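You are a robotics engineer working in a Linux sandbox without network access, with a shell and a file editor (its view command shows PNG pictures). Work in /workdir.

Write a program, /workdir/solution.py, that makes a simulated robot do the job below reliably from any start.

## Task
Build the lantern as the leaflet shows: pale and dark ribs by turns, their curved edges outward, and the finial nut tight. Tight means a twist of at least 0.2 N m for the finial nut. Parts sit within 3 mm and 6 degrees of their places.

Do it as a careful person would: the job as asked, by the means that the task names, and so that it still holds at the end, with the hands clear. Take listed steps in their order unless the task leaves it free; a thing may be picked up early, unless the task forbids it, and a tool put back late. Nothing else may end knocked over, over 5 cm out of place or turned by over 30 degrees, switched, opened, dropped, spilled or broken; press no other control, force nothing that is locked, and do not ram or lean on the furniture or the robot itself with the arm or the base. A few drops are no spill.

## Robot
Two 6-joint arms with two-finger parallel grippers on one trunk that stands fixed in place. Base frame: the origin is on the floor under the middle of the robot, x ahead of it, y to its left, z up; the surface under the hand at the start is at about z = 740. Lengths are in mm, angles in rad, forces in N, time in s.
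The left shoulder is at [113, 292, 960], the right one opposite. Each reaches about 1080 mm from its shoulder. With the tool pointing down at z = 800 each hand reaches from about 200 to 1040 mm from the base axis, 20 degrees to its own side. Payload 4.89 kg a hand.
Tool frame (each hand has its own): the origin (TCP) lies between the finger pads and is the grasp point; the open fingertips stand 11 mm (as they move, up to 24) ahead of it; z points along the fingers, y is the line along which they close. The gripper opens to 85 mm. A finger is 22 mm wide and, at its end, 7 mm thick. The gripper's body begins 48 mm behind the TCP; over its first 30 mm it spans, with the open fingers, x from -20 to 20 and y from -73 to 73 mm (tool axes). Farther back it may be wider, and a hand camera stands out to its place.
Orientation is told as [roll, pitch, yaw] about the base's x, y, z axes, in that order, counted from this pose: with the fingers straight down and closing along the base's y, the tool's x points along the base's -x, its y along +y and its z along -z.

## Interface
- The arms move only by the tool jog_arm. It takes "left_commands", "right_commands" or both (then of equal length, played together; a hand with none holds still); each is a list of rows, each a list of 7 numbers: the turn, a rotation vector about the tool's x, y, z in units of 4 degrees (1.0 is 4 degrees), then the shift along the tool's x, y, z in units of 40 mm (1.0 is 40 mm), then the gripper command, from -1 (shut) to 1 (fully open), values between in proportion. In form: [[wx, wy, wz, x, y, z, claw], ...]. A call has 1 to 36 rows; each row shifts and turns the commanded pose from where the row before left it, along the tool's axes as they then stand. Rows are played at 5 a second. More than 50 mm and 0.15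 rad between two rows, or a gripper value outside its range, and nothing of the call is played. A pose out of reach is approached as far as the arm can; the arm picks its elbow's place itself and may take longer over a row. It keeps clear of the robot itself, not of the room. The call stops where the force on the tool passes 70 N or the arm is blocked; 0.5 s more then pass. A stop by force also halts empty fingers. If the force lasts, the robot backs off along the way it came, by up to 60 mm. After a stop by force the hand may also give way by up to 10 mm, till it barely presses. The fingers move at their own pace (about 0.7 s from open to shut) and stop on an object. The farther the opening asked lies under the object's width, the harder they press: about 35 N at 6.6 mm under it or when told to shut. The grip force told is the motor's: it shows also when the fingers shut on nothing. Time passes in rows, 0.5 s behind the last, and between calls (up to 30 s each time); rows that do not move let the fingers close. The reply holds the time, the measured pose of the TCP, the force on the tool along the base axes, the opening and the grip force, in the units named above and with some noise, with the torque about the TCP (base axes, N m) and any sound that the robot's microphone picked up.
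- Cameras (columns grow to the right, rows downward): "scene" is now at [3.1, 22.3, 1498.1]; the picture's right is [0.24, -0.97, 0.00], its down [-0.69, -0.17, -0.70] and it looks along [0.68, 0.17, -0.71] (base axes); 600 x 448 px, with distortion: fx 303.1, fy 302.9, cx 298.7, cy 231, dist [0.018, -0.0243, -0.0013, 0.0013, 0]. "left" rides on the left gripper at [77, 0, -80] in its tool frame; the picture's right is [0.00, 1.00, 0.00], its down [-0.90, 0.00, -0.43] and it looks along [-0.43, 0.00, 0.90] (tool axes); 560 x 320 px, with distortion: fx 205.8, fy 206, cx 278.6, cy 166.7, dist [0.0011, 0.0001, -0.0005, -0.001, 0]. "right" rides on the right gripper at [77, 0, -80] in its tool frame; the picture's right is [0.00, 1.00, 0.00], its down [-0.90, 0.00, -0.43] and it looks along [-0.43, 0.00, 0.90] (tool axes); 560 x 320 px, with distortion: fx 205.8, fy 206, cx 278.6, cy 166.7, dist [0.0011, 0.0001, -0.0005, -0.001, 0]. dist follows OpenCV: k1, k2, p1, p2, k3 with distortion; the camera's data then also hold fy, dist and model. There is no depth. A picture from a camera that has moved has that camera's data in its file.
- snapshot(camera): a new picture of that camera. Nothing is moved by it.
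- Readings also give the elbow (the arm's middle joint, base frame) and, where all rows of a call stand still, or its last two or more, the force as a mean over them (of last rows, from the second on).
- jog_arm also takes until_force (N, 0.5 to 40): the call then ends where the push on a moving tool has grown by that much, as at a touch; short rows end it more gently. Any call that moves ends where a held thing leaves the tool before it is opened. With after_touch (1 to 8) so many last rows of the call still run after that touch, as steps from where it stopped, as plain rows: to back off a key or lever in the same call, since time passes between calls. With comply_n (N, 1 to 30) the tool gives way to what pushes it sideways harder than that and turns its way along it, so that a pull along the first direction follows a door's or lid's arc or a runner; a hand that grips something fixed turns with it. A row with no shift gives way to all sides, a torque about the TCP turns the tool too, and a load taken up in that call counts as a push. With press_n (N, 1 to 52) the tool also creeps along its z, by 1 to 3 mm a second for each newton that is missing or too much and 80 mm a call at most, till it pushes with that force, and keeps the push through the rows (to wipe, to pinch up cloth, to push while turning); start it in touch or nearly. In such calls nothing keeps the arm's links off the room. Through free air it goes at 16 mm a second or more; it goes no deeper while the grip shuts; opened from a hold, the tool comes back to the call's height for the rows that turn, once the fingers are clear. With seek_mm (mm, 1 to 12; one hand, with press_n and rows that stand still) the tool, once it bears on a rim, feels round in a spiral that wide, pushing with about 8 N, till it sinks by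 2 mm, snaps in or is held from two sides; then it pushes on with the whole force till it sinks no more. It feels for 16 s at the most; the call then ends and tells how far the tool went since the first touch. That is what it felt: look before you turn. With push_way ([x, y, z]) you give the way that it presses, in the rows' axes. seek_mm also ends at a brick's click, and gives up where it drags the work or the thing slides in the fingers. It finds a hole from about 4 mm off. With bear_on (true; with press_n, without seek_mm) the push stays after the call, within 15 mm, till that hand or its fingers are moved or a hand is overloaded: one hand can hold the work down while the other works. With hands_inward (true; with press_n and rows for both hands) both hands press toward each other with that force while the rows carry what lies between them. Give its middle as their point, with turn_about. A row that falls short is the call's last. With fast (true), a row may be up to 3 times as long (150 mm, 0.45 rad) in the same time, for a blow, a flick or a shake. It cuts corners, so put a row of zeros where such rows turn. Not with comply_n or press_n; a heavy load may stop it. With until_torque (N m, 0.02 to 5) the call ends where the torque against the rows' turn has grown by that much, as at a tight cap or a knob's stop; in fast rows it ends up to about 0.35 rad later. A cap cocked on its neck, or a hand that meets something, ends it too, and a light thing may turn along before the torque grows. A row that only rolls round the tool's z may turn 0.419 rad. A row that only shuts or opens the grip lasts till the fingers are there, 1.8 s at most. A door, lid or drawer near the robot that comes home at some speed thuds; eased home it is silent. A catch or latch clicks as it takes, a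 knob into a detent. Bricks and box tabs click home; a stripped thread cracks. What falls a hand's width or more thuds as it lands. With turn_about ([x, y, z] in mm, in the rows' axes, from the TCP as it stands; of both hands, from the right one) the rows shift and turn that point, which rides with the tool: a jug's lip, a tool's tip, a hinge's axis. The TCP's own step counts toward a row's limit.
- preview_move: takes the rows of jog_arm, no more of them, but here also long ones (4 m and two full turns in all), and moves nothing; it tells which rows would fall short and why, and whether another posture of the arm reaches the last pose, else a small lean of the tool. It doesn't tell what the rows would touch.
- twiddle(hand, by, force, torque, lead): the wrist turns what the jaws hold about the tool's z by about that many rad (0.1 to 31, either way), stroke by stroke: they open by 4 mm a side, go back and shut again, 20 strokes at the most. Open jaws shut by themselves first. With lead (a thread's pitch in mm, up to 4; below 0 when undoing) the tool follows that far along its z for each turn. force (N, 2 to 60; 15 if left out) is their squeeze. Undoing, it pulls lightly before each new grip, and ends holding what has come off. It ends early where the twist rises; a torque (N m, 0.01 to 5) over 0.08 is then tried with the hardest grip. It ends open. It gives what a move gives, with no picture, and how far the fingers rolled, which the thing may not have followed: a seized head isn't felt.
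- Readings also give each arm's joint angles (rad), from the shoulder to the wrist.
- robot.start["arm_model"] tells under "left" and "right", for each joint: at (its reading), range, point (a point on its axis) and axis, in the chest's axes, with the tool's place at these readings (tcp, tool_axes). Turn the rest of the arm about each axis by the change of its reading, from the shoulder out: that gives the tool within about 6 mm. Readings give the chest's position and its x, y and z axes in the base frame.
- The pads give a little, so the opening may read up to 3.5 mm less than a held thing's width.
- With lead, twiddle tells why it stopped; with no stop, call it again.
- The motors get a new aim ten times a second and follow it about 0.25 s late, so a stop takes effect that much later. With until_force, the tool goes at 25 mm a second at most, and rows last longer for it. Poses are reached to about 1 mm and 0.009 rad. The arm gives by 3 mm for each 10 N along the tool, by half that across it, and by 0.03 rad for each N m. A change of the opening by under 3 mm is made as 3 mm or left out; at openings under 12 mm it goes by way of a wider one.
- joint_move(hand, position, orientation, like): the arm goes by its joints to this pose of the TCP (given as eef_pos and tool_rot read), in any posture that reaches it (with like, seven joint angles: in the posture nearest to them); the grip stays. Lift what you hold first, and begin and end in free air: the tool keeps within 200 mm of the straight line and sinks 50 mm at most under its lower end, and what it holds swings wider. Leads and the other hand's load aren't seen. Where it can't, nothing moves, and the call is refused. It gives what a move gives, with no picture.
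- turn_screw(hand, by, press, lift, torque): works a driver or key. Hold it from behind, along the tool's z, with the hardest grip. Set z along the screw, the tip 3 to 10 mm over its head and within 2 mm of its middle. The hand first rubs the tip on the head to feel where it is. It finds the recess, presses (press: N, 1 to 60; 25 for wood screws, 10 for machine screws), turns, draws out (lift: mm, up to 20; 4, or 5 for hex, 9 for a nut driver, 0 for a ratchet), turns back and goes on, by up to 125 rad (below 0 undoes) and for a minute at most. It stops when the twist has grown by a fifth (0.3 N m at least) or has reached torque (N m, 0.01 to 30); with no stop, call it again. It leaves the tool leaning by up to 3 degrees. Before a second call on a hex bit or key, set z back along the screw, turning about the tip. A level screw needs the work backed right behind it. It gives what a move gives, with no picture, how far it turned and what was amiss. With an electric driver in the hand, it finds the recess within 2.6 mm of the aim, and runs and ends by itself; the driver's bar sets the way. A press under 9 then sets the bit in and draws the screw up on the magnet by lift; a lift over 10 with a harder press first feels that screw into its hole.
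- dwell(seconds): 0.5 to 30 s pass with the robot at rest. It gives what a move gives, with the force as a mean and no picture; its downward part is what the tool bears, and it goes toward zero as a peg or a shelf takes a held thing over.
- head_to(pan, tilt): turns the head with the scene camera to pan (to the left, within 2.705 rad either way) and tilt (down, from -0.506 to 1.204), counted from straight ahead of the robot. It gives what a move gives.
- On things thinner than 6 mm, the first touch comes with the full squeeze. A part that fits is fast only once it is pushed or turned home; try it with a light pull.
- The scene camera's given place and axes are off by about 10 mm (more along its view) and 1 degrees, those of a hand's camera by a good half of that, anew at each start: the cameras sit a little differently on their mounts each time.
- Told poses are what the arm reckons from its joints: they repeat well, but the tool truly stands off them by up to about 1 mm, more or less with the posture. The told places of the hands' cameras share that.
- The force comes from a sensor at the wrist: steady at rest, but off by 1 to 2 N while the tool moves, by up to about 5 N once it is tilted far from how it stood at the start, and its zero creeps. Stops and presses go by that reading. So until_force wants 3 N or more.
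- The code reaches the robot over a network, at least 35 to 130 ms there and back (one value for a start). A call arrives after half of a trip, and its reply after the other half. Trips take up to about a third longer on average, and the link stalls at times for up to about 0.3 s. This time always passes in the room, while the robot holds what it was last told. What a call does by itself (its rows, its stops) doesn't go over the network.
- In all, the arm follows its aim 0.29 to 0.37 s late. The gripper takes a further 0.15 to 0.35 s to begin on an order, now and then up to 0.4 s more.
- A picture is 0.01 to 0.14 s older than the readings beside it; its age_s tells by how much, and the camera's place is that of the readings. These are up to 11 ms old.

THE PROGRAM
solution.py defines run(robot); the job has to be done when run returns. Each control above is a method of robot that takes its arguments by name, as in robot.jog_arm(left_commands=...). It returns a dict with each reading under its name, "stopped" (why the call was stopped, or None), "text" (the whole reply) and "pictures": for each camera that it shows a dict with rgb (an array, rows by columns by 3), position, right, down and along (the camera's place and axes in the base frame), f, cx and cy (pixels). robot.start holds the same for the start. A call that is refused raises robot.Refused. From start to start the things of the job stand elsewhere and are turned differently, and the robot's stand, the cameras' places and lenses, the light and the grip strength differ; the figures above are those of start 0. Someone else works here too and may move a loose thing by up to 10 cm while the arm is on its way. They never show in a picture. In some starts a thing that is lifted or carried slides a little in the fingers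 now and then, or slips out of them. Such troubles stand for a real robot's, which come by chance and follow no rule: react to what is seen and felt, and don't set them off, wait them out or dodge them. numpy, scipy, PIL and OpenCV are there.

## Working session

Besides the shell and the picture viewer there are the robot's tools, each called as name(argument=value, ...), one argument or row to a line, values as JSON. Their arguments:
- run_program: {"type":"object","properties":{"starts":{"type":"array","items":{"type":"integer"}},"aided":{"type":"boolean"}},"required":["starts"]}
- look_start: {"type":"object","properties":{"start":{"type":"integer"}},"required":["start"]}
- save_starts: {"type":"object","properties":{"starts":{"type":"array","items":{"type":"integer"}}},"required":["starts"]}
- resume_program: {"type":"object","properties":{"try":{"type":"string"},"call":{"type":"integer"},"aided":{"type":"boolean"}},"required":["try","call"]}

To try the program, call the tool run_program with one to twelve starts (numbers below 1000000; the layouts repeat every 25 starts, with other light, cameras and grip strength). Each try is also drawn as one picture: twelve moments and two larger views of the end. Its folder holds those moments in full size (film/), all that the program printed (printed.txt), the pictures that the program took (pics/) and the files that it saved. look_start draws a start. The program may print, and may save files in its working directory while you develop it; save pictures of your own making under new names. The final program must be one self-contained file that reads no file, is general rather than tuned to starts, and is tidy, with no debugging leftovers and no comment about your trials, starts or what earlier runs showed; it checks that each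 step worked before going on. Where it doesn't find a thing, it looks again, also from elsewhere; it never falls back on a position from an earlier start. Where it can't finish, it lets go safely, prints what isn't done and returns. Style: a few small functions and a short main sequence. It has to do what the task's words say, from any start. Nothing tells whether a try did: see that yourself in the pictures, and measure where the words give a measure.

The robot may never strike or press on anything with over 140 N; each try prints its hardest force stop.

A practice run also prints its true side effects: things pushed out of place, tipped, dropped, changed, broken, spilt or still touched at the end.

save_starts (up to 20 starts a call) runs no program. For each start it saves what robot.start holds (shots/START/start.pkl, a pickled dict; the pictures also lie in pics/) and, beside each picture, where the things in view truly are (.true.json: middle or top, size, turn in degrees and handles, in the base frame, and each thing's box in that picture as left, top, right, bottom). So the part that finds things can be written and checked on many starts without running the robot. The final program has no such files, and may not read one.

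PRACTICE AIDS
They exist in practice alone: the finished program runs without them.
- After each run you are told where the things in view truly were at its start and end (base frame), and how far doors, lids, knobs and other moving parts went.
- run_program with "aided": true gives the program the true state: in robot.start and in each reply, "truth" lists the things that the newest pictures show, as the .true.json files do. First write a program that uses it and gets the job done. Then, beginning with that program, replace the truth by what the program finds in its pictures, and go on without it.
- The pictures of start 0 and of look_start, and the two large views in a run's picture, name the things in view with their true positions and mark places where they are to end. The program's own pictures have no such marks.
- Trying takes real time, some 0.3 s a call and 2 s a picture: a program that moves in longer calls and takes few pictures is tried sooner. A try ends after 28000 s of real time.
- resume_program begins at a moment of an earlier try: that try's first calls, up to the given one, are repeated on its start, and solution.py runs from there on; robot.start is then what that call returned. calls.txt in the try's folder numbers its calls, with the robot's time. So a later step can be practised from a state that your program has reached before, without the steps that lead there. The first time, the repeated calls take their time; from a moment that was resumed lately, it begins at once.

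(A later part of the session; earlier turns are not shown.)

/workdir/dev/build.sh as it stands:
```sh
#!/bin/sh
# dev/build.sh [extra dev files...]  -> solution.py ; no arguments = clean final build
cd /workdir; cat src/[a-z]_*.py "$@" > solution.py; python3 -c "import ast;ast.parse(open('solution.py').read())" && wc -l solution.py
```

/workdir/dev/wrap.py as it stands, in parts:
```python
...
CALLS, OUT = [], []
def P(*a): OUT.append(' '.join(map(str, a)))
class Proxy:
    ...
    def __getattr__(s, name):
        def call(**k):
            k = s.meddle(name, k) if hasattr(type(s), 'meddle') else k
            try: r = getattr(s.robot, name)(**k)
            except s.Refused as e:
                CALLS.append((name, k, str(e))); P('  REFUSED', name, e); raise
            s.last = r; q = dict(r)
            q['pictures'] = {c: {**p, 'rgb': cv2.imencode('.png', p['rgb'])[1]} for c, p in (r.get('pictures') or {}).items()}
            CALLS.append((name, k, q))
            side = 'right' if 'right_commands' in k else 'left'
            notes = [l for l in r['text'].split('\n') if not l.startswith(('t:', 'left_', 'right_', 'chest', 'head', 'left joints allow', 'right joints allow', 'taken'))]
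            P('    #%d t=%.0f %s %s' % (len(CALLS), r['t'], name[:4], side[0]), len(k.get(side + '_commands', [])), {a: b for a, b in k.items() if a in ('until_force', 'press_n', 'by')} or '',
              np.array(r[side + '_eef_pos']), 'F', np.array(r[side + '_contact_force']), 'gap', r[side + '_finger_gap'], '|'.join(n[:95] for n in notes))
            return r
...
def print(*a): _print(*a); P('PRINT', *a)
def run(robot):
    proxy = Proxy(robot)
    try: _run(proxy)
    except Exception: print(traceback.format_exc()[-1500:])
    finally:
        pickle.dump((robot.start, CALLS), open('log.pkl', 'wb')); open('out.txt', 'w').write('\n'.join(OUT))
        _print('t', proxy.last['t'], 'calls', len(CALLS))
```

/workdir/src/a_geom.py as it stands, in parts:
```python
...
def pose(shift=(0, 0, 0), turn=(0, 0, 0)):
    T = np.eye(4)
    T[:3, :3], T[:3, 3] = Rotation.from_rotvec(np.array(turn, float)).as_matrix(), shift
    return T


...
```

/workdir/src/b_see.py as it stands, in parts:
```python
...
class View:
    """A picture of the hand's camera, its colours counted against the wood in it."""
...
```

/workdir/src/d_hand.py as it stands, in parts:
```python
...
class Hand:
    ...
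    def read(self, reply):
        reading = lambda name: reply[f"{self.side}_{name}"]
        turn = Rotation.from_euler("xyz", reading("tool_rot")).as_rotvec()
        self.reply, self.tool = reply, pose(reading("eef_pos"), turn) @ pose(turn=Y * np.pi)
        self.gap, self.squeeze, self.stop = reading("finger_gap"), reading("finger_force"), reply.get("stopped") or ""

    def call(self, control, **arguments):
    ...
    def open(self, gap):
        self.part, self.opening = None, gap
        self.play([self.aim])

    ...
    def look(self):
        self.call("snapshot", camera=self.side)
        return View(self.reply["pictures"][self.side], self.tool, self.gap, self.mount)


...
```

```bash
cd /workdir; python3 - <<'E'
import re
p='src/d_hand.py'; s=open(p).read()
s=s.replace('''        self.call("snapshot", camera=self.side)
        return View(self.reply["pictures"][self.side], self.tool, self.gap, self.mount)''','''        return View(self.robot.snapshot(camera=self.side)["pictures"][self.side], self.tool, self.gap, self.mount)''')
s=s.replace("self.reply, self.tool = reply, pose(reading","self.tool = pose(reading")
open(p,'w').write(s)
p='dev/wrap.py'; s=open(p).read()
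s=s.replace("s.last = r; q = dict(r)","q = dict(r)")
s=s.replace("            CALLS.append((name, k, q))\n","            CALLS.append((name, k, q))\n            if 't' not in r: P('    #%d snap' % len(CALLS)); return r\n            s.last = r\n")
s=s.replace("print(traceback.format_exc()[-1500:])","print(traceback.format_exc()[-700:])")
open(p,'w').write(s)
E
dev/build.sh dev/wrap.py
```

```text
1433 solution.py
```

run_program(
  starts=[300,308],
  aided=true,
)

```text
start 300: the program ran to its end; ended at 731 s after 357 calls; force stops 0; side effects: none; picture: runs/015_start300/film.png
truly, at the start (base frame, mm): battery puck middle [802.0, 482.0, 758.0], turned 50.0 degrees; lamp ring middle [581.0, 283.0, 756.0], turned -13.0 degrees; tube shade middle [960.0, 216.0, 789.0], turned 27.0 degrees; pale rib middle [879.0, 505.0, 813.0], turned 45.0 degrees; dark rib middle [549.0, 104.0, 813.0], turned -135.0 degrees; pale rib middle [584.0, 68.0, 813.0], turned -135.0 degrees; dark rib middle [915.0, 469.0, 813.0], turned 45.0 degrees; pale rib middle [985.0, 398.0, 813.0], turned 45.0 degrees; dark rib middle [514.0, 139.0, 813.0], turned -135.0 degrees; pale rib middle [620.0, 33.0, 813.0], turned -135.0 degrees; dark rib middle [950.0, 434.0, 813.0], turned 45.0 degrees; slotted crown middle [709.0, 133.0, 760.0], turned -135.0 degrees; lantern roof middle [874.0, 166.0, 758.0], turned 84.0 degrees; finial nut middle [616.0, 227.0, 762.0], turned -40.0 degrees; address label middle [525.0, -108.0, 815.0], turned -135.0 degrees; label feeder middle [559.0, -142.0, 777.0], turned -135.0 degrees
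truly, at the end (base frame, mm): tube shade middle [695.0, 292.0, 825.0], turned 34.0 degrees; pale rib middle [839.0, 510.0, 813.0], turned 47.0 degrees; dark rib middle [521.0, 99.0, 813.0], turned -133.0 degrees; pale rib middle [558.0, 65.0, 813.0], turned -133.0 degrees; dark rib middle [875.0, 476.0, 813.0], turned 47.0 degrees; pale rib middle [958.0, 398.0, 821.0], turned 47.0 degrees; dark rib middle [485.0, 133.0, 813.0], turned -133.0 degrees; pale rib middle [594.0, 31.0, 813.0], turned -133.0 degrees; dark rib middle [911.0, 442.0, 813.0], turned 47.0 degrees; slotted crown middle [679.0, 133.0, 760.0], turned -133.0 degrees; lantern roof middle [893.0, 143.0, 751.0], turned 84.0 degrees; finial nut middle [585.0, 225.0, 762.0], turned -39.0 degrees; lantern foot middle [695.0, 292.0, 840.0], turned -133.0 degrees; lantern kit board middle [720.0, 267.0, 753.0], turned -133.0 degrees; dice pack middle [1103.0, 481.0, 749.0], turned -131.0 degrees; address label middle [525.0, -108.0, 815.0], turned -135.0 degrees
The pale rib: it isn't where it was seen.
The pale rib: it isn't where it was seen.
The pale rib: it isn't where it was seen.
The pale rib: it isn't where it was seen.
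The pale rib: it isn't where it was seen.
The pale rib: it isn't where it was seen.
The pale rib: there is no way to grip it.
The pale rib: it is not to be seen.
The pale rib: it is not to be seen.
The pale rib: it is not to be seen.
The pale rib: it slipped out of the fingers.
The pale rib: it isn't where it was seen.
Stopped: the pale rib doesn't get to its place. Not mounted: pale rib, pale rib, pale rib, pale rib, dark rib, dark rib, dark rib, dark rib, crown, roof, nut.
t 730.9 calls 357

start 308: the program ran to its end; ended at 765 s after 360 calls; force stops 0; side effects: none; picture: runs/015_start308/film.png
truly, at the start (base frame, mm): battery puck middle [883.0, 432.0, 758.0], turned 130.0 degrees; lamp ring middle [723.0, 517.0, 753.0], turned 134.0 degrees; tube shade middle [1093.0, 415.0, 789.0], turned -167.0 degrees; pale rib middle [879.0, 575.0, 813.0], turned 45.0 degrees; dark rib middle [549.0, 174.0, 813.0], turned -135.0 degrees; pale rib middle [584.0, 139.0, 813.0], turned -135.0 degrees; dark rib middle [915.0, 540.0, 813.0], turned 45.0 degrees; pale rib middle [985.0, 469.0, 813.0], turned 45.0 degrees; dark rib middle [514.0, 210.0, 813.0], turned -135.0 degrees; pale rib middle [620.0, 104.0, 813.0], turned -135.0 degrees; dark rib middle [950.0, 505.0, 813.0], turned 45.0 degrees; slotted crown middle [784.0, 163.0, 759.0], turned -47.0 degrees; lantern roof middle [921.0, 329.0, 761.0], turned 91.0 degrees; finial nut middle [606.0, 293.0, 762.0], turned -101.0 degrees; address label middle [525.0, -37.0, 815.0], turned -135.0 degrees; label feeder middle [559.0, -71.0, 777.0], turned -135.0 degrees
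truly, at the end (base frame, mm): tube shade middle [727.0, 362.0, 825.0], turned 176.0 degrees; pale rib middle [729.0, 415.0, 823.0], turned 90.0 degrees; dark rib middle [549.0, 174.0, 813.0], turned -135.0 degrees; pale rib middle [584.0, 139.0, 813.0], turned -135.0 degrees; dark rib middle [915.0, 540.0, 813.0], turned 45.0 degrees; pale rib middle [781.0, 361.0, 823.0], turned -1.0 degrees; dark rib middle [514.0, 210.0, 813.0], turned -135.0 degrees; pale rib middle [620.0, 104.0, 813.0], turned -135.0 degrees; dark rib middle [950.0, 505.0, 813.0], turned 45.0 degrees; slotted crown middle [785.0, 163.0, 759.0], turned -47.0 degrees; lantern roof middle [921.0, 329.0, 761.0], turned 91.0 degrees; finial nut middle [606.0, 293.0, 762.0], turned -101.0 degrees; address label middle [525.0, -37.0, 815.0], turned -135.0 degrees; label feeder middle [559.0, -71.0, 777.0], turned -135.0 degrees
The pale rib: it isn't where it was seen.
The pale rib: it is not to be seen.
The pale rib: the fingers didn't shut on it.
The pale rib: there is no way to grip it.
The pale rib: there is no way to grip it.
The pale rib: there is no way to grip it.
The pale rib: it is not to be seen.
The pale rib: there is no way to grip it.
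The pale rib: the fingers didn't shut on it.
The pale rib: there is no way to grip it.
The pale rib: it isn't where it was seen.
The pale rib: there is no way to grip it.
Stopped: the pale rib doesn't get to its place. Not mounted: pale rib, pale rib, dark rib, dark rib, dark rib, dark rib, crown, roof, nut.
t 764.5 calls 360
```

```bash
cd /workdir; head -130 runs/015_start300/out.txt | cut -c1-210
```

```text
    #1 t=3 jog_ r 12  [ 399.7 -399.1 1100.4] F [-0.1  0.2 -0.5] gap 85.1 
    #2 t=6 jog_ l 9  [ 599.6  279.9 1100.1] F [-0.5  0.1  0.1] gap 85.1 
    #3 snap
    #4 t=11 jog_ l 21  [ 729.5  287.1 1007.6] F [-0.4  0.1  0. ] gap 85.1 
    #5 snap
    #6 t=15 jog_ l 16  [664.1 354.9 986.9] F [ 0.1 -0.3  0.3] gap 85.1 
    #7 snap
    #8 t=17 jog_ l 6  [ 730.4  287.5 1008.2] F [ 0.   0.  -0.2] gap 85.1 
    #9 snap
    #10 t=20 jog_ l 15  [ 731.2  289.1 1007.8] F [-0.2 -0.1  0.1] gap 85.1 
    #11 snap
    #12 t=24 jog_ l 15  [ 729.3  288.8 1007.9] F [-0.2 -0.3  0.1] gap 85.1 
    #13 snap
  find_foot (1.1s) [728.5 290.  774.6] tilt 0.0 x 45 mount [ 1.6 -5.3  3.5] [ 0.1 -0.  -0.3]
  clear_path (0.0s) [ 797.  402. 1059.]
    #14 t=29 jog_ l 16  [ 796.9  401.4 1059.1] F [-0.2 -0.3 -0.3] gap 85.1 
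    #15 snap
  clear_path (0.0s) [ 882.  419. 1059.]
    #16 t=33 jog_ l 15  [ 881.9  419.3 1058.9] F [-0.4  0.   0.2] gap 85.1 
    #17 snap
  clear_path (0.0s) [ 805.  214. 1059.]
    #18 t=35 jog_ l 7  [ 804.3  213.8 1059.6] F [-0.3 -0.1 -0.1] gap 85.1 
    #19 snap
  clear_path (0.0s) [ 600.  136. 1059.]
    #20 t=37 jog_ l 7  [ 598.8  136.6 1059.4] F [-0.2 -0.1 -0.1] gap 85.1 
    #21 snap
  clear_path (0.0s) [ 617.  221. 1059.]
    #22 t=41 jog_ l 16  [ 617.   221.6 1059.4] F [-0.3 -0.8  0.2] gap 85.1 
    #23 snap
  shift_of (0.1s) pale rib 0.5 like 0.63 ERR [ 0.  -0.1 -1.4] true tilt 0 yaw 45.0
  shift_of (0.1s) dark rib 0.5 like 0.62 ERR [-0.5  0.6 -1.4] true tilt 0 yaw 45.0
  shift_of (0.1s) dark rib 0.3 like 0.63 ERR [-0.1  0.3 -1.4] true tilt 0 yaw 45.0
  shift_of (0.1s) pale rib 1.1 like 0.59 ERR [ 0.3  1.  -1.4] true tilt 0 yaw 45.0
  shift_of (0.1s) dark rib 1.0 like 0.59 ERR [ 0.1 -0.3 -1.4] true tilt 0 yaw -135.0
  shift_of (0.1s) dark rib 0.8 like 0.59 ERR [ 0.6 -0.6 -1.4] true tilt 0 yaw -135.0
  shift_of (0.1s) pale rib 0.6 like 0.53 ERR [ 1.   0.1 -1.4] true tilt 0 yaw -135.0
  shift_of (0.1s) pale rib 1.1 like 0.50 ERR [ 0.4 -0.2 -1.4] true tilt 0 yaw -135.0
  shift_of (0.1s) crown inf like 0.08 ERR [  19.5  157.  -475.4] true tilt 0 yaw -135.0
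  seek_out (1.4s) crown 0.70 [709.  133.  749.4] tilt 0.2 x 0 ERR [ 0.   0.  -0.6] true tilt 0 yaw -135.0
  shift_of (0.1s) puck inf like 0.00 ERR [ -73.5 -192.  -474.9] true tilt 0 yaw 50.0
  seek_out (0.7s) puck 0.75 [801.4 482.6 749.1] tilt 1.0 x -7 ERR [-0.5  0.7 -0.4] true tilt 0 yaw 50.0
  shift_of (0.1s) roof inf like 0.00 ERR [-145.5  124.  -472.4] true tilt 14 yaw 84.0
  seek_out (0.7s) roof 0.80 [873.3 168.5 746.1] tilt 14.0 x 1 ERR [ 1.2  0.7 -1.2] true tilt 14 yaw 84.0
  shift_of (0.1s) ring inf like 0.00 ERR [ 147.5    7.  -475.4] true tilt 0 yaw -13.0
  seek_out (0.8s) ring 0.79 [581.6 282.4 749. ] tilt 0.6 x -12 ERR [ 0.6 -0.6 -1. ] true tilt 0 yaw -13.0
  shift_of (0.1s) nut inf like 0.00 ERR [ 112.5   63.  -475.4] true tilt 0 yaw -40.0
  seek_out (0.5s) nut 0.68 [614.8 226.  749.2] tilt 8.5 x -7 ERR [ 0.5 -0.4 -0.9] true tilt 0 yaw -40.0
  shift_of (0.1s) shade inf like 0.08 ERR [-231.5   74.  -465.4] true tilt 0 yaw 27.0
  seek_out (0.8s) shade 0.46 [956.3 219.7 739.7] tilt 2.2 x -5 ERR [-2.3  2.4 -0.3] true tilt 0 yaw 27.0
mount puck
find puck
  clear_path (0.0s) [808. 494. 924.]
    #24 t=52 jog_ l 10  [808.3 493.7 923.9] F [ 0.2 -0.3  0.2] gap 85.1 
    #25 snap
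  clear_path (0.0s) [748. 513. 922.]
    #26 t=56 jog_ l 16  [748.2 514.2 922.2] F [ 0.1 -0.3 -0.3] gap 85.1 
    #27 snap
  recognise (0.0s) puck 0.79 [801.9 482.5 749.1] tilt 0.0 x 0 ERR [-0.1  0.5 -0.4] true tilt 0 yaw 50.0
  follow_foot (0.0s) [728.8 290.  774.6] -134.91
  plan_seating (0.1s) lean 40 width 51 open 71 at [795.6 480.8 774.1] tilt 140.0 x -165
take puck
  clear_path (0.0s) [758. 471. 820.]
    #28 t=59 jog_ l 10  [758.3 470.8 820.3] F [-0.4  0.7 -0.5] gap 71.1 
    #29 t=60 jog_ l 1  [758.3 470.8 820.5] F [-0.4  0.8 -0.3] gap 71.1 
    #30 snap
  shift_of (0.0s) puck 0.9 like 0.48 ERR [-0.1  0.5 -0.4] true tilt 0 yaw 50.0
    #31 t=63 jog_ l 8 {'until_force': 8} [795.9 480.9 774.6] F [-0.6  0.3 -0.1] gap 71.1 
    #32 t=65 jog_ l 1  [795.8 480.8 774.4] F [-0.6  0.6 -0.4] gap 50.2 
    #33 t=68 jog_ l 4 {'until_force': 20} [795.4 480.6 818.4] F [-0.3  0.7 -1.5] gap 50.2 
put
  clear_path (0.2s) [ 796.  481. 1005.] [ 723.  288. 1005.] [723. 288. 980.]
    #34 t=72 jog_ l 15  [721.8 289.2 980.2] F [-0.4  0.6 -0.7] gap 50.2 
    #35 snap
  look_in_hand (0.0s) [731.  291.7 955. ] tilt 0.4 x -0 ERR [ 3.   1.7 -0.5] true tilt 0 yaw 50.0
lower
    #36 t=74 jog_ l 6 {'until_force': 6} [718.5 288.1 957.1] F [-0.5  0.9 -0.7] gap 50.2 
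    #37 t=74 jog_ l 1  [719.8 287.4 956.6] F [-0.6  0.6 -1. ] gap 50.2 
    #38 t=76 jog_ l 36 {'until_force': 6} [720.2 287.9 953.8] F [ 0.3  0.6 -0.5] gap 50.2 stopped in row 4 (left hand): the force on the tool changed by as much as was asked; the comman
    #39 snap
  look_in_hand (0.0s) [729.4 290.4 928.6] tilt 0.2 x -0 ERR [ 3.3  1.4 -0.9] true tilt 0 yaw 50.0
    #40 t=85 jog_ l 3 {'press_n': 8} [721.7 288.7 873.7] F [-0.5  0.2 -0.6] gap 50.2 the left tool went since the first touch: [1.0, 0.5, -79.6]
    #41 t=90 jog_ l 20 {'until_force': 6} [721.6 288.5 800.2] F [0.3 1.  0.2] gap 50.2 stopped in row 20 (left hand): the force on the tool changed by as much as was asked; the comma
    #42 t=92 jog_ l 1  [720.4 288.4 800.5] F [ 0.   0.6 -0.8] gap 63.8 
    #43 t=94 jog_ l 4 {'until_force': 15} [684.4 278.1 846.9] F [ 0.   0.6 -0.8] gap 63.8 
find puck
  clear_path (0.0s) [720. 285. 949.]
    #44 t=97 jog_ l 7  [719.9 285.3 949.7] F [-0.4  0.  -0.4] gap 63.8 
    #45 snap
  clear_path (0.0s) [762. 238. 948.]
    #46 t=101 jog_ l 17  [761.6 238.8 948.5] F [-0.3  1.  -0.2] gap 63.8 
    #47 snap
  recognise (0.1s) puck 0.80 [728.  289.9 775.2] tilt 0.0 x -140 ERR [-0.  -0.1 -0.3] true tilt 0 yaw 50.0
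  follow_foot (0.0s) [728.7 290.  774.6] -134.89
mount ring
find ring
  clear_path (0.1s) [762. 238. 948.] [620. 228. 948.] [588. 271. 948.] [588. 271. 921.]
    #48 t=104 jog_ l 12  [587.5 272.3 922. ] F [-0.2  0.2  0.1] gap 63.8 
    #49 snap
  clear_path (0.0s) [528. 252. 920.]
    #50 t=108 jog_ l 16  [528.3 252.5 921.5] F [ 0.   0.6 -0.5] gap 63.8 
    #51 snap
  recognise (0.1s) ring 0.86 [581.5 282.9 749.6] tilt 0.0 x -23 ERR [ 0.5 -0.1 -0.4] true tilt 0 yaw -13.0
  follow_foot (0.0s) [728.4 290.3 774.6] -134.94
  plan_seating (0.9s) lean 30 width 42 open 62 at [584.6 281.6 779.4] tilt 150.0 x 157
take ring
  clear_path (0.0s) [612. 270. 831.]
    #52 t=113 jog_ l 14  [611.6 271.1 832.3] F [-0.5  0.6  0. ] gap 61.2 
    #53 t=114 jog_ l 1  [611.6 271.  832.4] F [-0.4  0.6 -0.1] gap 61.2 
    #54 snap
  shift_of (0.0s) ring 0.6 like 0.87 ERR [ 0.5 -0.1 -0.4] true tilt 0 yaw -13.0
    #55 t=117 jog_ l 8 {'until_force': 8} [584.1 282.  780.6] F [-0.3  0.3  0.3] gap 61.2 
    #56 t=119 jog_ l 1  [584.1 282.  780.7] F [-0.1  0.2  0.4] gap 41.0 
    #57 t=122 jog_ l 4 {'until_force': 20} [583.3 282.1 825. ] F [-0.1  0.  -0.4] gap 41.0 
put
  clear_path (0.2s) [ 585.  282. 1011.] [ 731.  290. 1011.] [731. 290. 986.]
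    #58 t=125 jog_ l 13  [731.2 291.5 985. ] F [0.2 0.2 0.4] gap 41.0 
    #59 snap
  look_in_hand (0.0s) [727.4 291.4 954.4] tilt 0.6 x 0 ERR [-0.6  0.4  0.4] true tilt 1 yaw 10.0
lower
    #60 t=127 jog_ l 6 {'until_force': 6} [732.  290.7 961.9] F [0.1 0.1 0.2] gap 41.0 
    #61 t=135 jog_ l 36 {'until_force': 6} [731.  290.6 824.2] F [0.  0.1 0.5] gap 41.0 stopped in row 36 (left hand): the force on the tool changed by as much as was asked; the comma
    #62 snap
  look_in_hand (0.0s) [727.1 290.5 793.2] tilt 0.8 x -0 ERR [-0.8  0.5  0.2] true tilt 1 yaw 10.0
    #63 t=137 jog_ l 1  [731.  290.7 824.2] F [0.2 0.2 0.1] gap 55.1 
    #64 t=140 jog_ l 4 {'until_force': 15} [761.3 291.2 875.7] F [ 0.   0.2 -0.2] gap 55.1 
find ring
  clear_path (0.0s) [715. 291. 965.]
    #65 t=142 jog_ l 9  [713.7 290.7 964.9] F [ 0.   0.1 -0.7] gap 55.1 
    #66 snap
  clear_path (0.0s) [727. 229. 964.]
```

```bash
cd /workdir; sed -n 131,330p runs/015_start300/out.txt | grep -v -e snap -e clear_path | cut -c1-170 | head -130
```

```text
    #67 t=147 jog_ l 18  [726.7 229.4 963.7] F [-0.7  1.1 -0.5] gap 55.1 
  recognise (0.0s) ring 0.76 [728.  290.1 792.6] tilt 0.0 x -131 ERR [ 0.   0.1 -0.4] true tilt 0 yaw 10.0
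  follow_foot (0.0s) [728.5 290.2 774.6] -134.83
mount shade
find shade
    #69 t=151 jog_ l 18  [895.4 218.1 954.1] F [-0.3  0.3 -0.4] gap 55.1 
    #71 t=155 jog_ l 13  [896.6 322.5 966.5] F [ 0.1 -0.6  0.1] gap 55.1 
  recognise (0.0s) shade 0.54 [959.9 216.3 739.1] tilt 0.0 x -5 ERR [-0.1  0.3 -0.9] true tilt 0 yaw 27.0
  follow_foot (0.0s) [728.5 290.2 774.6] -134.83
  plan_seating (0.1s) lean 30 width 59 open 79 at [958.3 217.  831.1] tilt 150.0 x 160
take shade
    #73 t=158 jog_ l 10  [929.4 227.5 883.6] F [-0.2  0.2 -0.4] gap 55.1 
    #74 t=159 jog_ l 1  [929.4 227.7 883.6] F [-0.2  0.1 -0.3] gap 79.0 
  shift_of (0.0s) shade 0.1 like 0.53 ERR [-0.1  0.3 -0.9] true tilt 0 yaw 27.0
    #76 t=162 jog_ l 8 {'until_force': 8} [957.8 216.8 831.3] F [-0.4  0.3  0. ] gap 79.0 
    #77 t=164 jog_ l 1  [957.7 216.9 831.3] F [-0.4  0.2 -0.1] gap 58.9 
    #78 t=167 jog_ l 4 {'until_force': 20} [957.8 216.7 876.3] F [ 0.   0.2 -1.3] gap 58.9 
put
    #79 t=171 jog_ l 16  [ 724.9  291.3 1046.5] F [-0.1  0.1 -0.4] gap 58.9 
  look_in_hand (0.0s) [728.3 290.4 954.3] tilt 0.0 x 0 ERR [ 1.2  0.4 -0.7] true tilt 0 yaw 33.0
lower
    #81 t=173 jog_ l 6 {'until_force': 6} [ 723.8  292.1 1023.6] F [-0.3  0.  -0.6] gap 58.9 
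    #82 t=174 jog_ l 1  [ 725.6  291.1 1023.3] F [-0.2  0.  -0.6] gap 58.9 
    #83 t=175 jog_ l 1  [ 725.5  291.2 1023.4] F [-0.4  0.1 -0.6] gap 58.9 
    #84 t=182 jog_ l 36 {'until_force': 6} [725.6 290.9 881.9] F [ 0.   0.1 -0.6] gap 58.9 
    #85 t=184 jog_ l 5 {'until_force': 6} [725.6 290.8 867.4] F [0.  0.1 0.4] gap 58.9 stopped in row 5 (left hand): the force on the tool changed by as much as was asked
    #86 t=186 jog_ l 1  [725.6 290.8 867.4] F [-0.3  0.2 -0.2] gap 73.0 
    #87 t=189 jog_ l 5 {'until_force': 15} [695.5 298.  918.3] F [-0.2  0.2 -0.5] gap 73.0 
find shade
    #88 t=191 jog_ l 6  [716.9 296.4 989.9] F [-0.1 -0.1 -0.2] gap 73.0 
    #90 t=195 jog_ l 18  [758.9 342.6 988.6] F [ 0.3 -0.6  0. ] gap 73.0 
  recognise (0.1s) shade 0.72 [727.5 290.  775.5] tilt 0.0 x -132 ERR [ 0.5  0.  -0.5] true tilt 0 yaw 33.0
  follow_foot (0.0s) [728.4 290.1 774.6] -134.81
mount pale rib
  plan_seating (0.0s) lean 10 width 6 open 26 at [979.8 393.6 872.5] tilt 170.0 x -135
take pale rib
    #92 t=202 jog_ l 28  [971.9 385.8 931.4] F [-0.7 -0.1 -0.1] gap 25.8 
    #93 t=203 jog_ l 1  [971.9 385.9 931.4] F [-0.8 -0.2 -0.2] gap 25.8 
  shift_of (0.0s) pale rib inf like 0.46 ERR [ 0.3  1.  -1.4] true tilt 0 yaw 45.0
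PRINT The pale rib: it isn't where it was seen.
recover pale rib
    #95 t=204 jog_ l 1  [971.9 385.9 931.4] F [-0.6  0.1 -0.3] gap 73.7 
    #96 t=208 jog_ l 5 {'until_force': 15} [964.5 378.1 990.5] F [-0.2 -0.1 -0.8] gap 73.7 
find pale rib
    #97 t=209 jog_ l 4  [975.8 385.1 928.9] F [-0.5  0.2 -0.3] gap 73.7 
    #99 t=212 jog_ l 12  [862.5 396.  940.6] F [ 0.2  0.5 -0.6] gap 73.7 
  recognise (0.0s) pale rib 0.32 [982.8 396.6 701.6] tilt 0.0 x 45 ERR [  0.3   1.  -49.4] true tilt 0 yaw 45.0
  seek_out (0.6s) pale rib 0.48 [1038.6  487.7  780.1] tilt 92.5 x -100 ERR [ 18.4  38.6 -32.1] true tilt 0 yaw 45.0
    #101 t=216 jog_ l 13  [972.4 490.1 941.3] F [-0.2 -0.4 -0.3] gap 73.7 
    #103 t=219 jog_ l 8  [992.1 442.8 943.1] F [-0.3 -0.1 -0.4] gap 73.7 
  recognise (0.0s) pale rib 0.05 [1038.6  487.7  780.1] tilt 92.5 x -100 ERR [ 18.4  38.6 -32.1] true tilt 0 yaw 45.0
  seek_out (1.7s) pale rib 0.47 [980.5 400.4 884. ] tilt 172.2 x 53 ERR [ 2.5 -1.7  9.4] true tilt 0 yaw 45.0
    #105 t=224 jog_ l 12  [931.7 362.4 987.6] F [-0.4  0.7 -1. ] gap 73.7 
    #107 t=226 jog_ l 7  [971.4 393.3 988.2] F [ 0.  -0.1 -0.3] gap 73.7 
  recognise (0.1s) pale rib 0.54 [1011.4  408.   745.7] tilt 14.8 x 31 ERR [15.5  4.1 -6.5] true tilt 0 yaw 45.0
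  follow_foot (0.0s) [728.4 290.1 774.6] -134.81
  plan_seating (0.1s) lean 5 width 6 open 26 at [993.1 398.3 867.7] tilt 170.2 x -149
take pale rib
    #109 t=228 jog_ l 6  [983.9 393.6 927. ] F [-0.1 -0.1 -0.3] gap 25.5 
    #110 t=229 jog_ l 1  [983.8 393.5 927.1] F [-0.1 -0.1 -0.2] gap 25.5 
  shift_of (0.0s) pale rib inf like 0.22 ERR [15.5  4.1 -6.5] true tilt 0 yaw 45.0
PRINT The pale rib: it isn't where it was seen.
recover pale rib
    #112 t=230 jog_ l 1  [983.8 393.6 927.2] F [ 0.  -0.2 -0.3] gap 73.7 
    #113 t=234 jog_ l 4 {'until_force': 15} [974.8 388.4 985.9] F [-0.2  0.  -0.7] gap 73.7 
find pale rib
    #114 t=235 jog_ l 3  [986.2 393.7 929.5] F [-0.1  0.1 -0.6] gap 73.7 
    #116 t=239 jog_ l 17  [967.1 453.2 928.5] F [ 0.3 -0.8 -0.3] gap 73.7 
  recognise (0.0s) pale rib 0.22 [1011.4  408.   703.6] tilt 14.8 x 31 ERR [ 15.5   4.1 -48.5] true tilt 0 yaw 45.0
  seek_out (1.8s) pale rib 0.32 [1068.1  448.4  755.3] tilt 65.3 x 38 ERR [ 37.9  19.4 -28.5] true tilt 0 yaw 45.0
    #118 t=245 jog_ l 19  [ 796.9  401.  1058.7] F [ 0.  -0.2 -0.2] gap 73.7 
    #120 t=249 jog_ l 15  [ 881.9  419.4 1058.7] F [-0.2 -0.5 -0.2] gap 73.7 
    #122 t=252 jog_ l 7  [ 804.1  213.7 1059.7] F [ 0.3 -0.2 -0.1] gap 73.7 
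    #124 t=254 jog_ l 7  [ 598.8  135.6 1059.6] F [ 0.4  0.1 -0.3] gap 73.7 
    #126 t=258 jog_ l 16  [ 616.7  221.3 1059.4] F [-0.4 -0.9 -0.4] gap 73.7 
  shift_of (0.0s) pale rib 1.2 like 0.56 ERR [ 0.  -0.1 -1.4] true tilt 0 yaw 45.0
  shift_of (0.0s) dark rib 1.3 like 0.59 ERR [-0.5  0.6 -1.4] true tilt 0 yaw 45.0
  shift_of (0.0s) dark rib 0.5 like 0.61 ERR [-0.1  0.3 -1.4] true tilt 0 yaw 45.0
  shift_of (0.0s) pale rib inf like 0.18 ERR [ 37.9  19.4 -28.5] true tilt 0 yaw 45.0
  seek_out (5.2s) pale rib 0.43 [909.9 228.5 764.3] tilt 90.4 x -43 ERR [-117.6 -214.6  -52.4] true tilt 0 yaw 45.0
  shift_of (0.0s) dark rib 0.6 like 0.45 ERR [ 0.1 -0.3 -1.4] true tilt 0 yaw -135.0
  shift_of (0.0s) dark rib 0.3 like 0.57 ERR [ 0.6 -0.6 -1.4] true tilt 0 yaw -135.0
  shift_of (0.0s) pale rib 1.2 like 0.52 ERR [ 1.   0.1 -1.4] true tilt 0 yaw -135.0
  shift_of (0.0s) pale rib 0.7 like 0.48 ERR [ 0.4 -0.2 -1.4] true tilt 0 yaw -135.0
  shift_of (0.0s) crown 0.2 like 0.70 ERR [ 1.   0.  -0.6] true tilt 0 yaw -135.0
  shift_of (0.0s) roof 0.1 like 0.79 ERR [ 1.2  0.7 -0.2] true tilt 14 yaw 84.0
  shift_of (0.0s) nut 0.1 like 0.66 ERR [ 0.5 -0.4 -0.9] true tilt 0 yaw -40.0
    #128 t=268 jog_ l 18  [813.  215.2 928.7] F [-0.3  0.3  0. ] gap 73.7 
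    #130 t=271 jog_ l 12  [813.5 153.8 928.8] F [-0.5  0.6 -0.7] gap 73.7 
  recognise (0.0s) pale rib 0.17 [909.9 228.5 764.3] tilt 90.4 x -43 ERR [-117.6 -214.6  -52.4] true tilt 0 yaw 45.0
  seek_out (1.8s) pale rib 0.38 [1056.5   78.8  745.2] tilt 56.9 x -25 ERR [  24.6 -301.8  -30.9] true tilt 0 yaw 45.0
    #132 t=276 jog_ l 9  [ 813.8  427.1 1058.3] F [-0.1 -0.5 -0.2] gap 73.7 
    #134 t=279 jog_ l 15  [ 915.9  442.9 1058.6] F [-0.3 -0.3 -0.3] gap 73.7 
    #136 t=282 jog_ l 8  [ 822.4  196.4 1058.9] F [-0.1  0.  -0.6] gap 73.7 
    #138 t=284 jog_ l 8  [ 577.   102.7 1058.9] F [ 0.  -0.1 -0.6] gap 73.7 
    #140 t=288 jog_ l 16  [ 591.7  204.7 1059.4] F [-0.1 -0.7 -0.3] gap 73.7 
  shift_of (0.1s) pale rib 0.4 like 0.54 ERR [ 0.  -0.1 -1.4] true tilt 0 yaw 45.0
  shift_of (0.0s) dark rib 0.9 like 0.58 ERR [-0.5  0.6 -1.4] true tilt 0 yaw 45.0
  shift_of (0.0s) dark rib 0.4 like 0.59 ERR [-0.1  0.3 -1.4] true tilt 0 yaw 45.0
  shift_of (0.0s) pale rib inf like 0.12 ERR [  24.6 -301.8  -30.9] true tilt 0 yaw 45.0
  seek_out (5.5s) pale rib 0.41 [917.9 233.8 762.8] tilt 90.0 x -45 ERR [-110.2 -208.8  -53.5] true tilt 0 yaw 45.0
  shift_of (0.0s) dark rib 0.4 like 0.39 ERR [ 0.1 -0.3 -1.4] true tilt 0 yaw -135.0
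  shift_of (0.0s) dark rib 0.4 like 0.55 ERR [ 0.6 -0.6 -1.4] true tilt 0 yaw -135.0
  shift_of (0.0s) pale rib 0.7 like 0.50 ERR [ 1.   0.1 -1.4] true tilt 0 yaw -135.0
  shift_of (0.0s) pale rib 0.9 like 0.54 ERR [ 0.4 -0.2 -1.4] true tilt 0 yaw -135.0
  shift_of (0.0s) crown 0.0 like 0.70 ERR [ 1.   0.  -0.6] true tilt 0 yaw -135.0
  shift_of (0.0s) roof 0.2 like 0.76 ERR [ 1.2  0.7 -0.2] true tilt 14 yaw 84.0
  shift_of (0.0s) nut 0.3 like 0.62 ERR [ 0.5 -0.4 -0.9] true tilt 0 yaw -40.0
    #142 t=297 jog_ l 9  [879.6 201.  927.7] F [ 0.3 -0.4 -0.2] gap 73.7 
    #144 t=299 jog_ l 8  [873.5 309.9 939.8] F [ 0.8 -0.6  0. ] gap 73.7 
  recognise (0.0s) pale rib 0.19 [917.9 233.8 762.8] tilt 90.0 x -45 ERR [-110.2 -208.8  -53.5] true tilt 0 yaw 45.0
  seek_out (1.6s) pale rib 0.51 [854.6 -23.5 742.8] tilt 41.5 x 7 ERR [249.4 -16.6 -24.9] true tilt 0 yaw -135.0
    #146 t=305 jog_ l 16  [761.6  76.4 966.9] F [ 0.3  0.2 -0.5] gap 73.7 
    #148 t=308 jog_ l 8  [ 831.9   74.8 1023.3] F [-0.2 -0.3 -0.5] gap 73.7 
  recognise (0.0s) pale rib 0.36 [854.6 -23.5 742.8] tilt 41.5 x 7 ERR [249.4 -16.6 -24.9] true tilt 0 yaw -135.0
  seek_out (0.7s) pale rib 0.54 [627.3 -64.6 750.8] tilt 88.7 x 144 ERR [ 50.1 -52.8 -57.3] true tilt 0 yaw -135.0
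    #150 t=312 jog_ l 17  [683.  -12.2 966.4] F [ 0.4  0.  -0.4] gap 73.7 
    #152 t=317 jog_ l 16  [676.  -30.7 918.5] F [-0.5  0.3 -0.2] gap 73.7 
  recognise (0.0s) pale rib 0.38 [627.3 -64.6 750.8] tilt 88.7 x 144 ERR [ 50.1 -52.8 -57.3] true tilt 0 yaw -135.0
  seek_out (0.6s) pale rib 0.52 [461.   73.6 765.1] tilt 94.1 x 175 ERR [-79.6 -38.1 -55.9] true tilt 0 yaw -135.0
    #154 t=322 jog_ l 22  [493.2  24.1 927.1] F [-0.1  0.1 -0.4] gap 73.7 
    #156 t=327 jog_ l 18  [473.5  83.9 925.9] F [ 0.2 -0.7  0. ] gap 73.7 
  recognise (0.1s) pale rib 0.44 [552.8 -16.6 758.6] tilt 89.1 x -142 ERR [-75.2 -40.9 -56.9] true tilt 0 yaw -135.0
  follow_foot (0.0s) [728.4 290.1 774.6] -134.81
  plan_seating (0.0s) None
  plan_regrip (0.0s) None
  plan_handover (0.3s) lean 35 width 6 open 26 at [467.8  72.4 774.4] tilt 125.5 x 147
```

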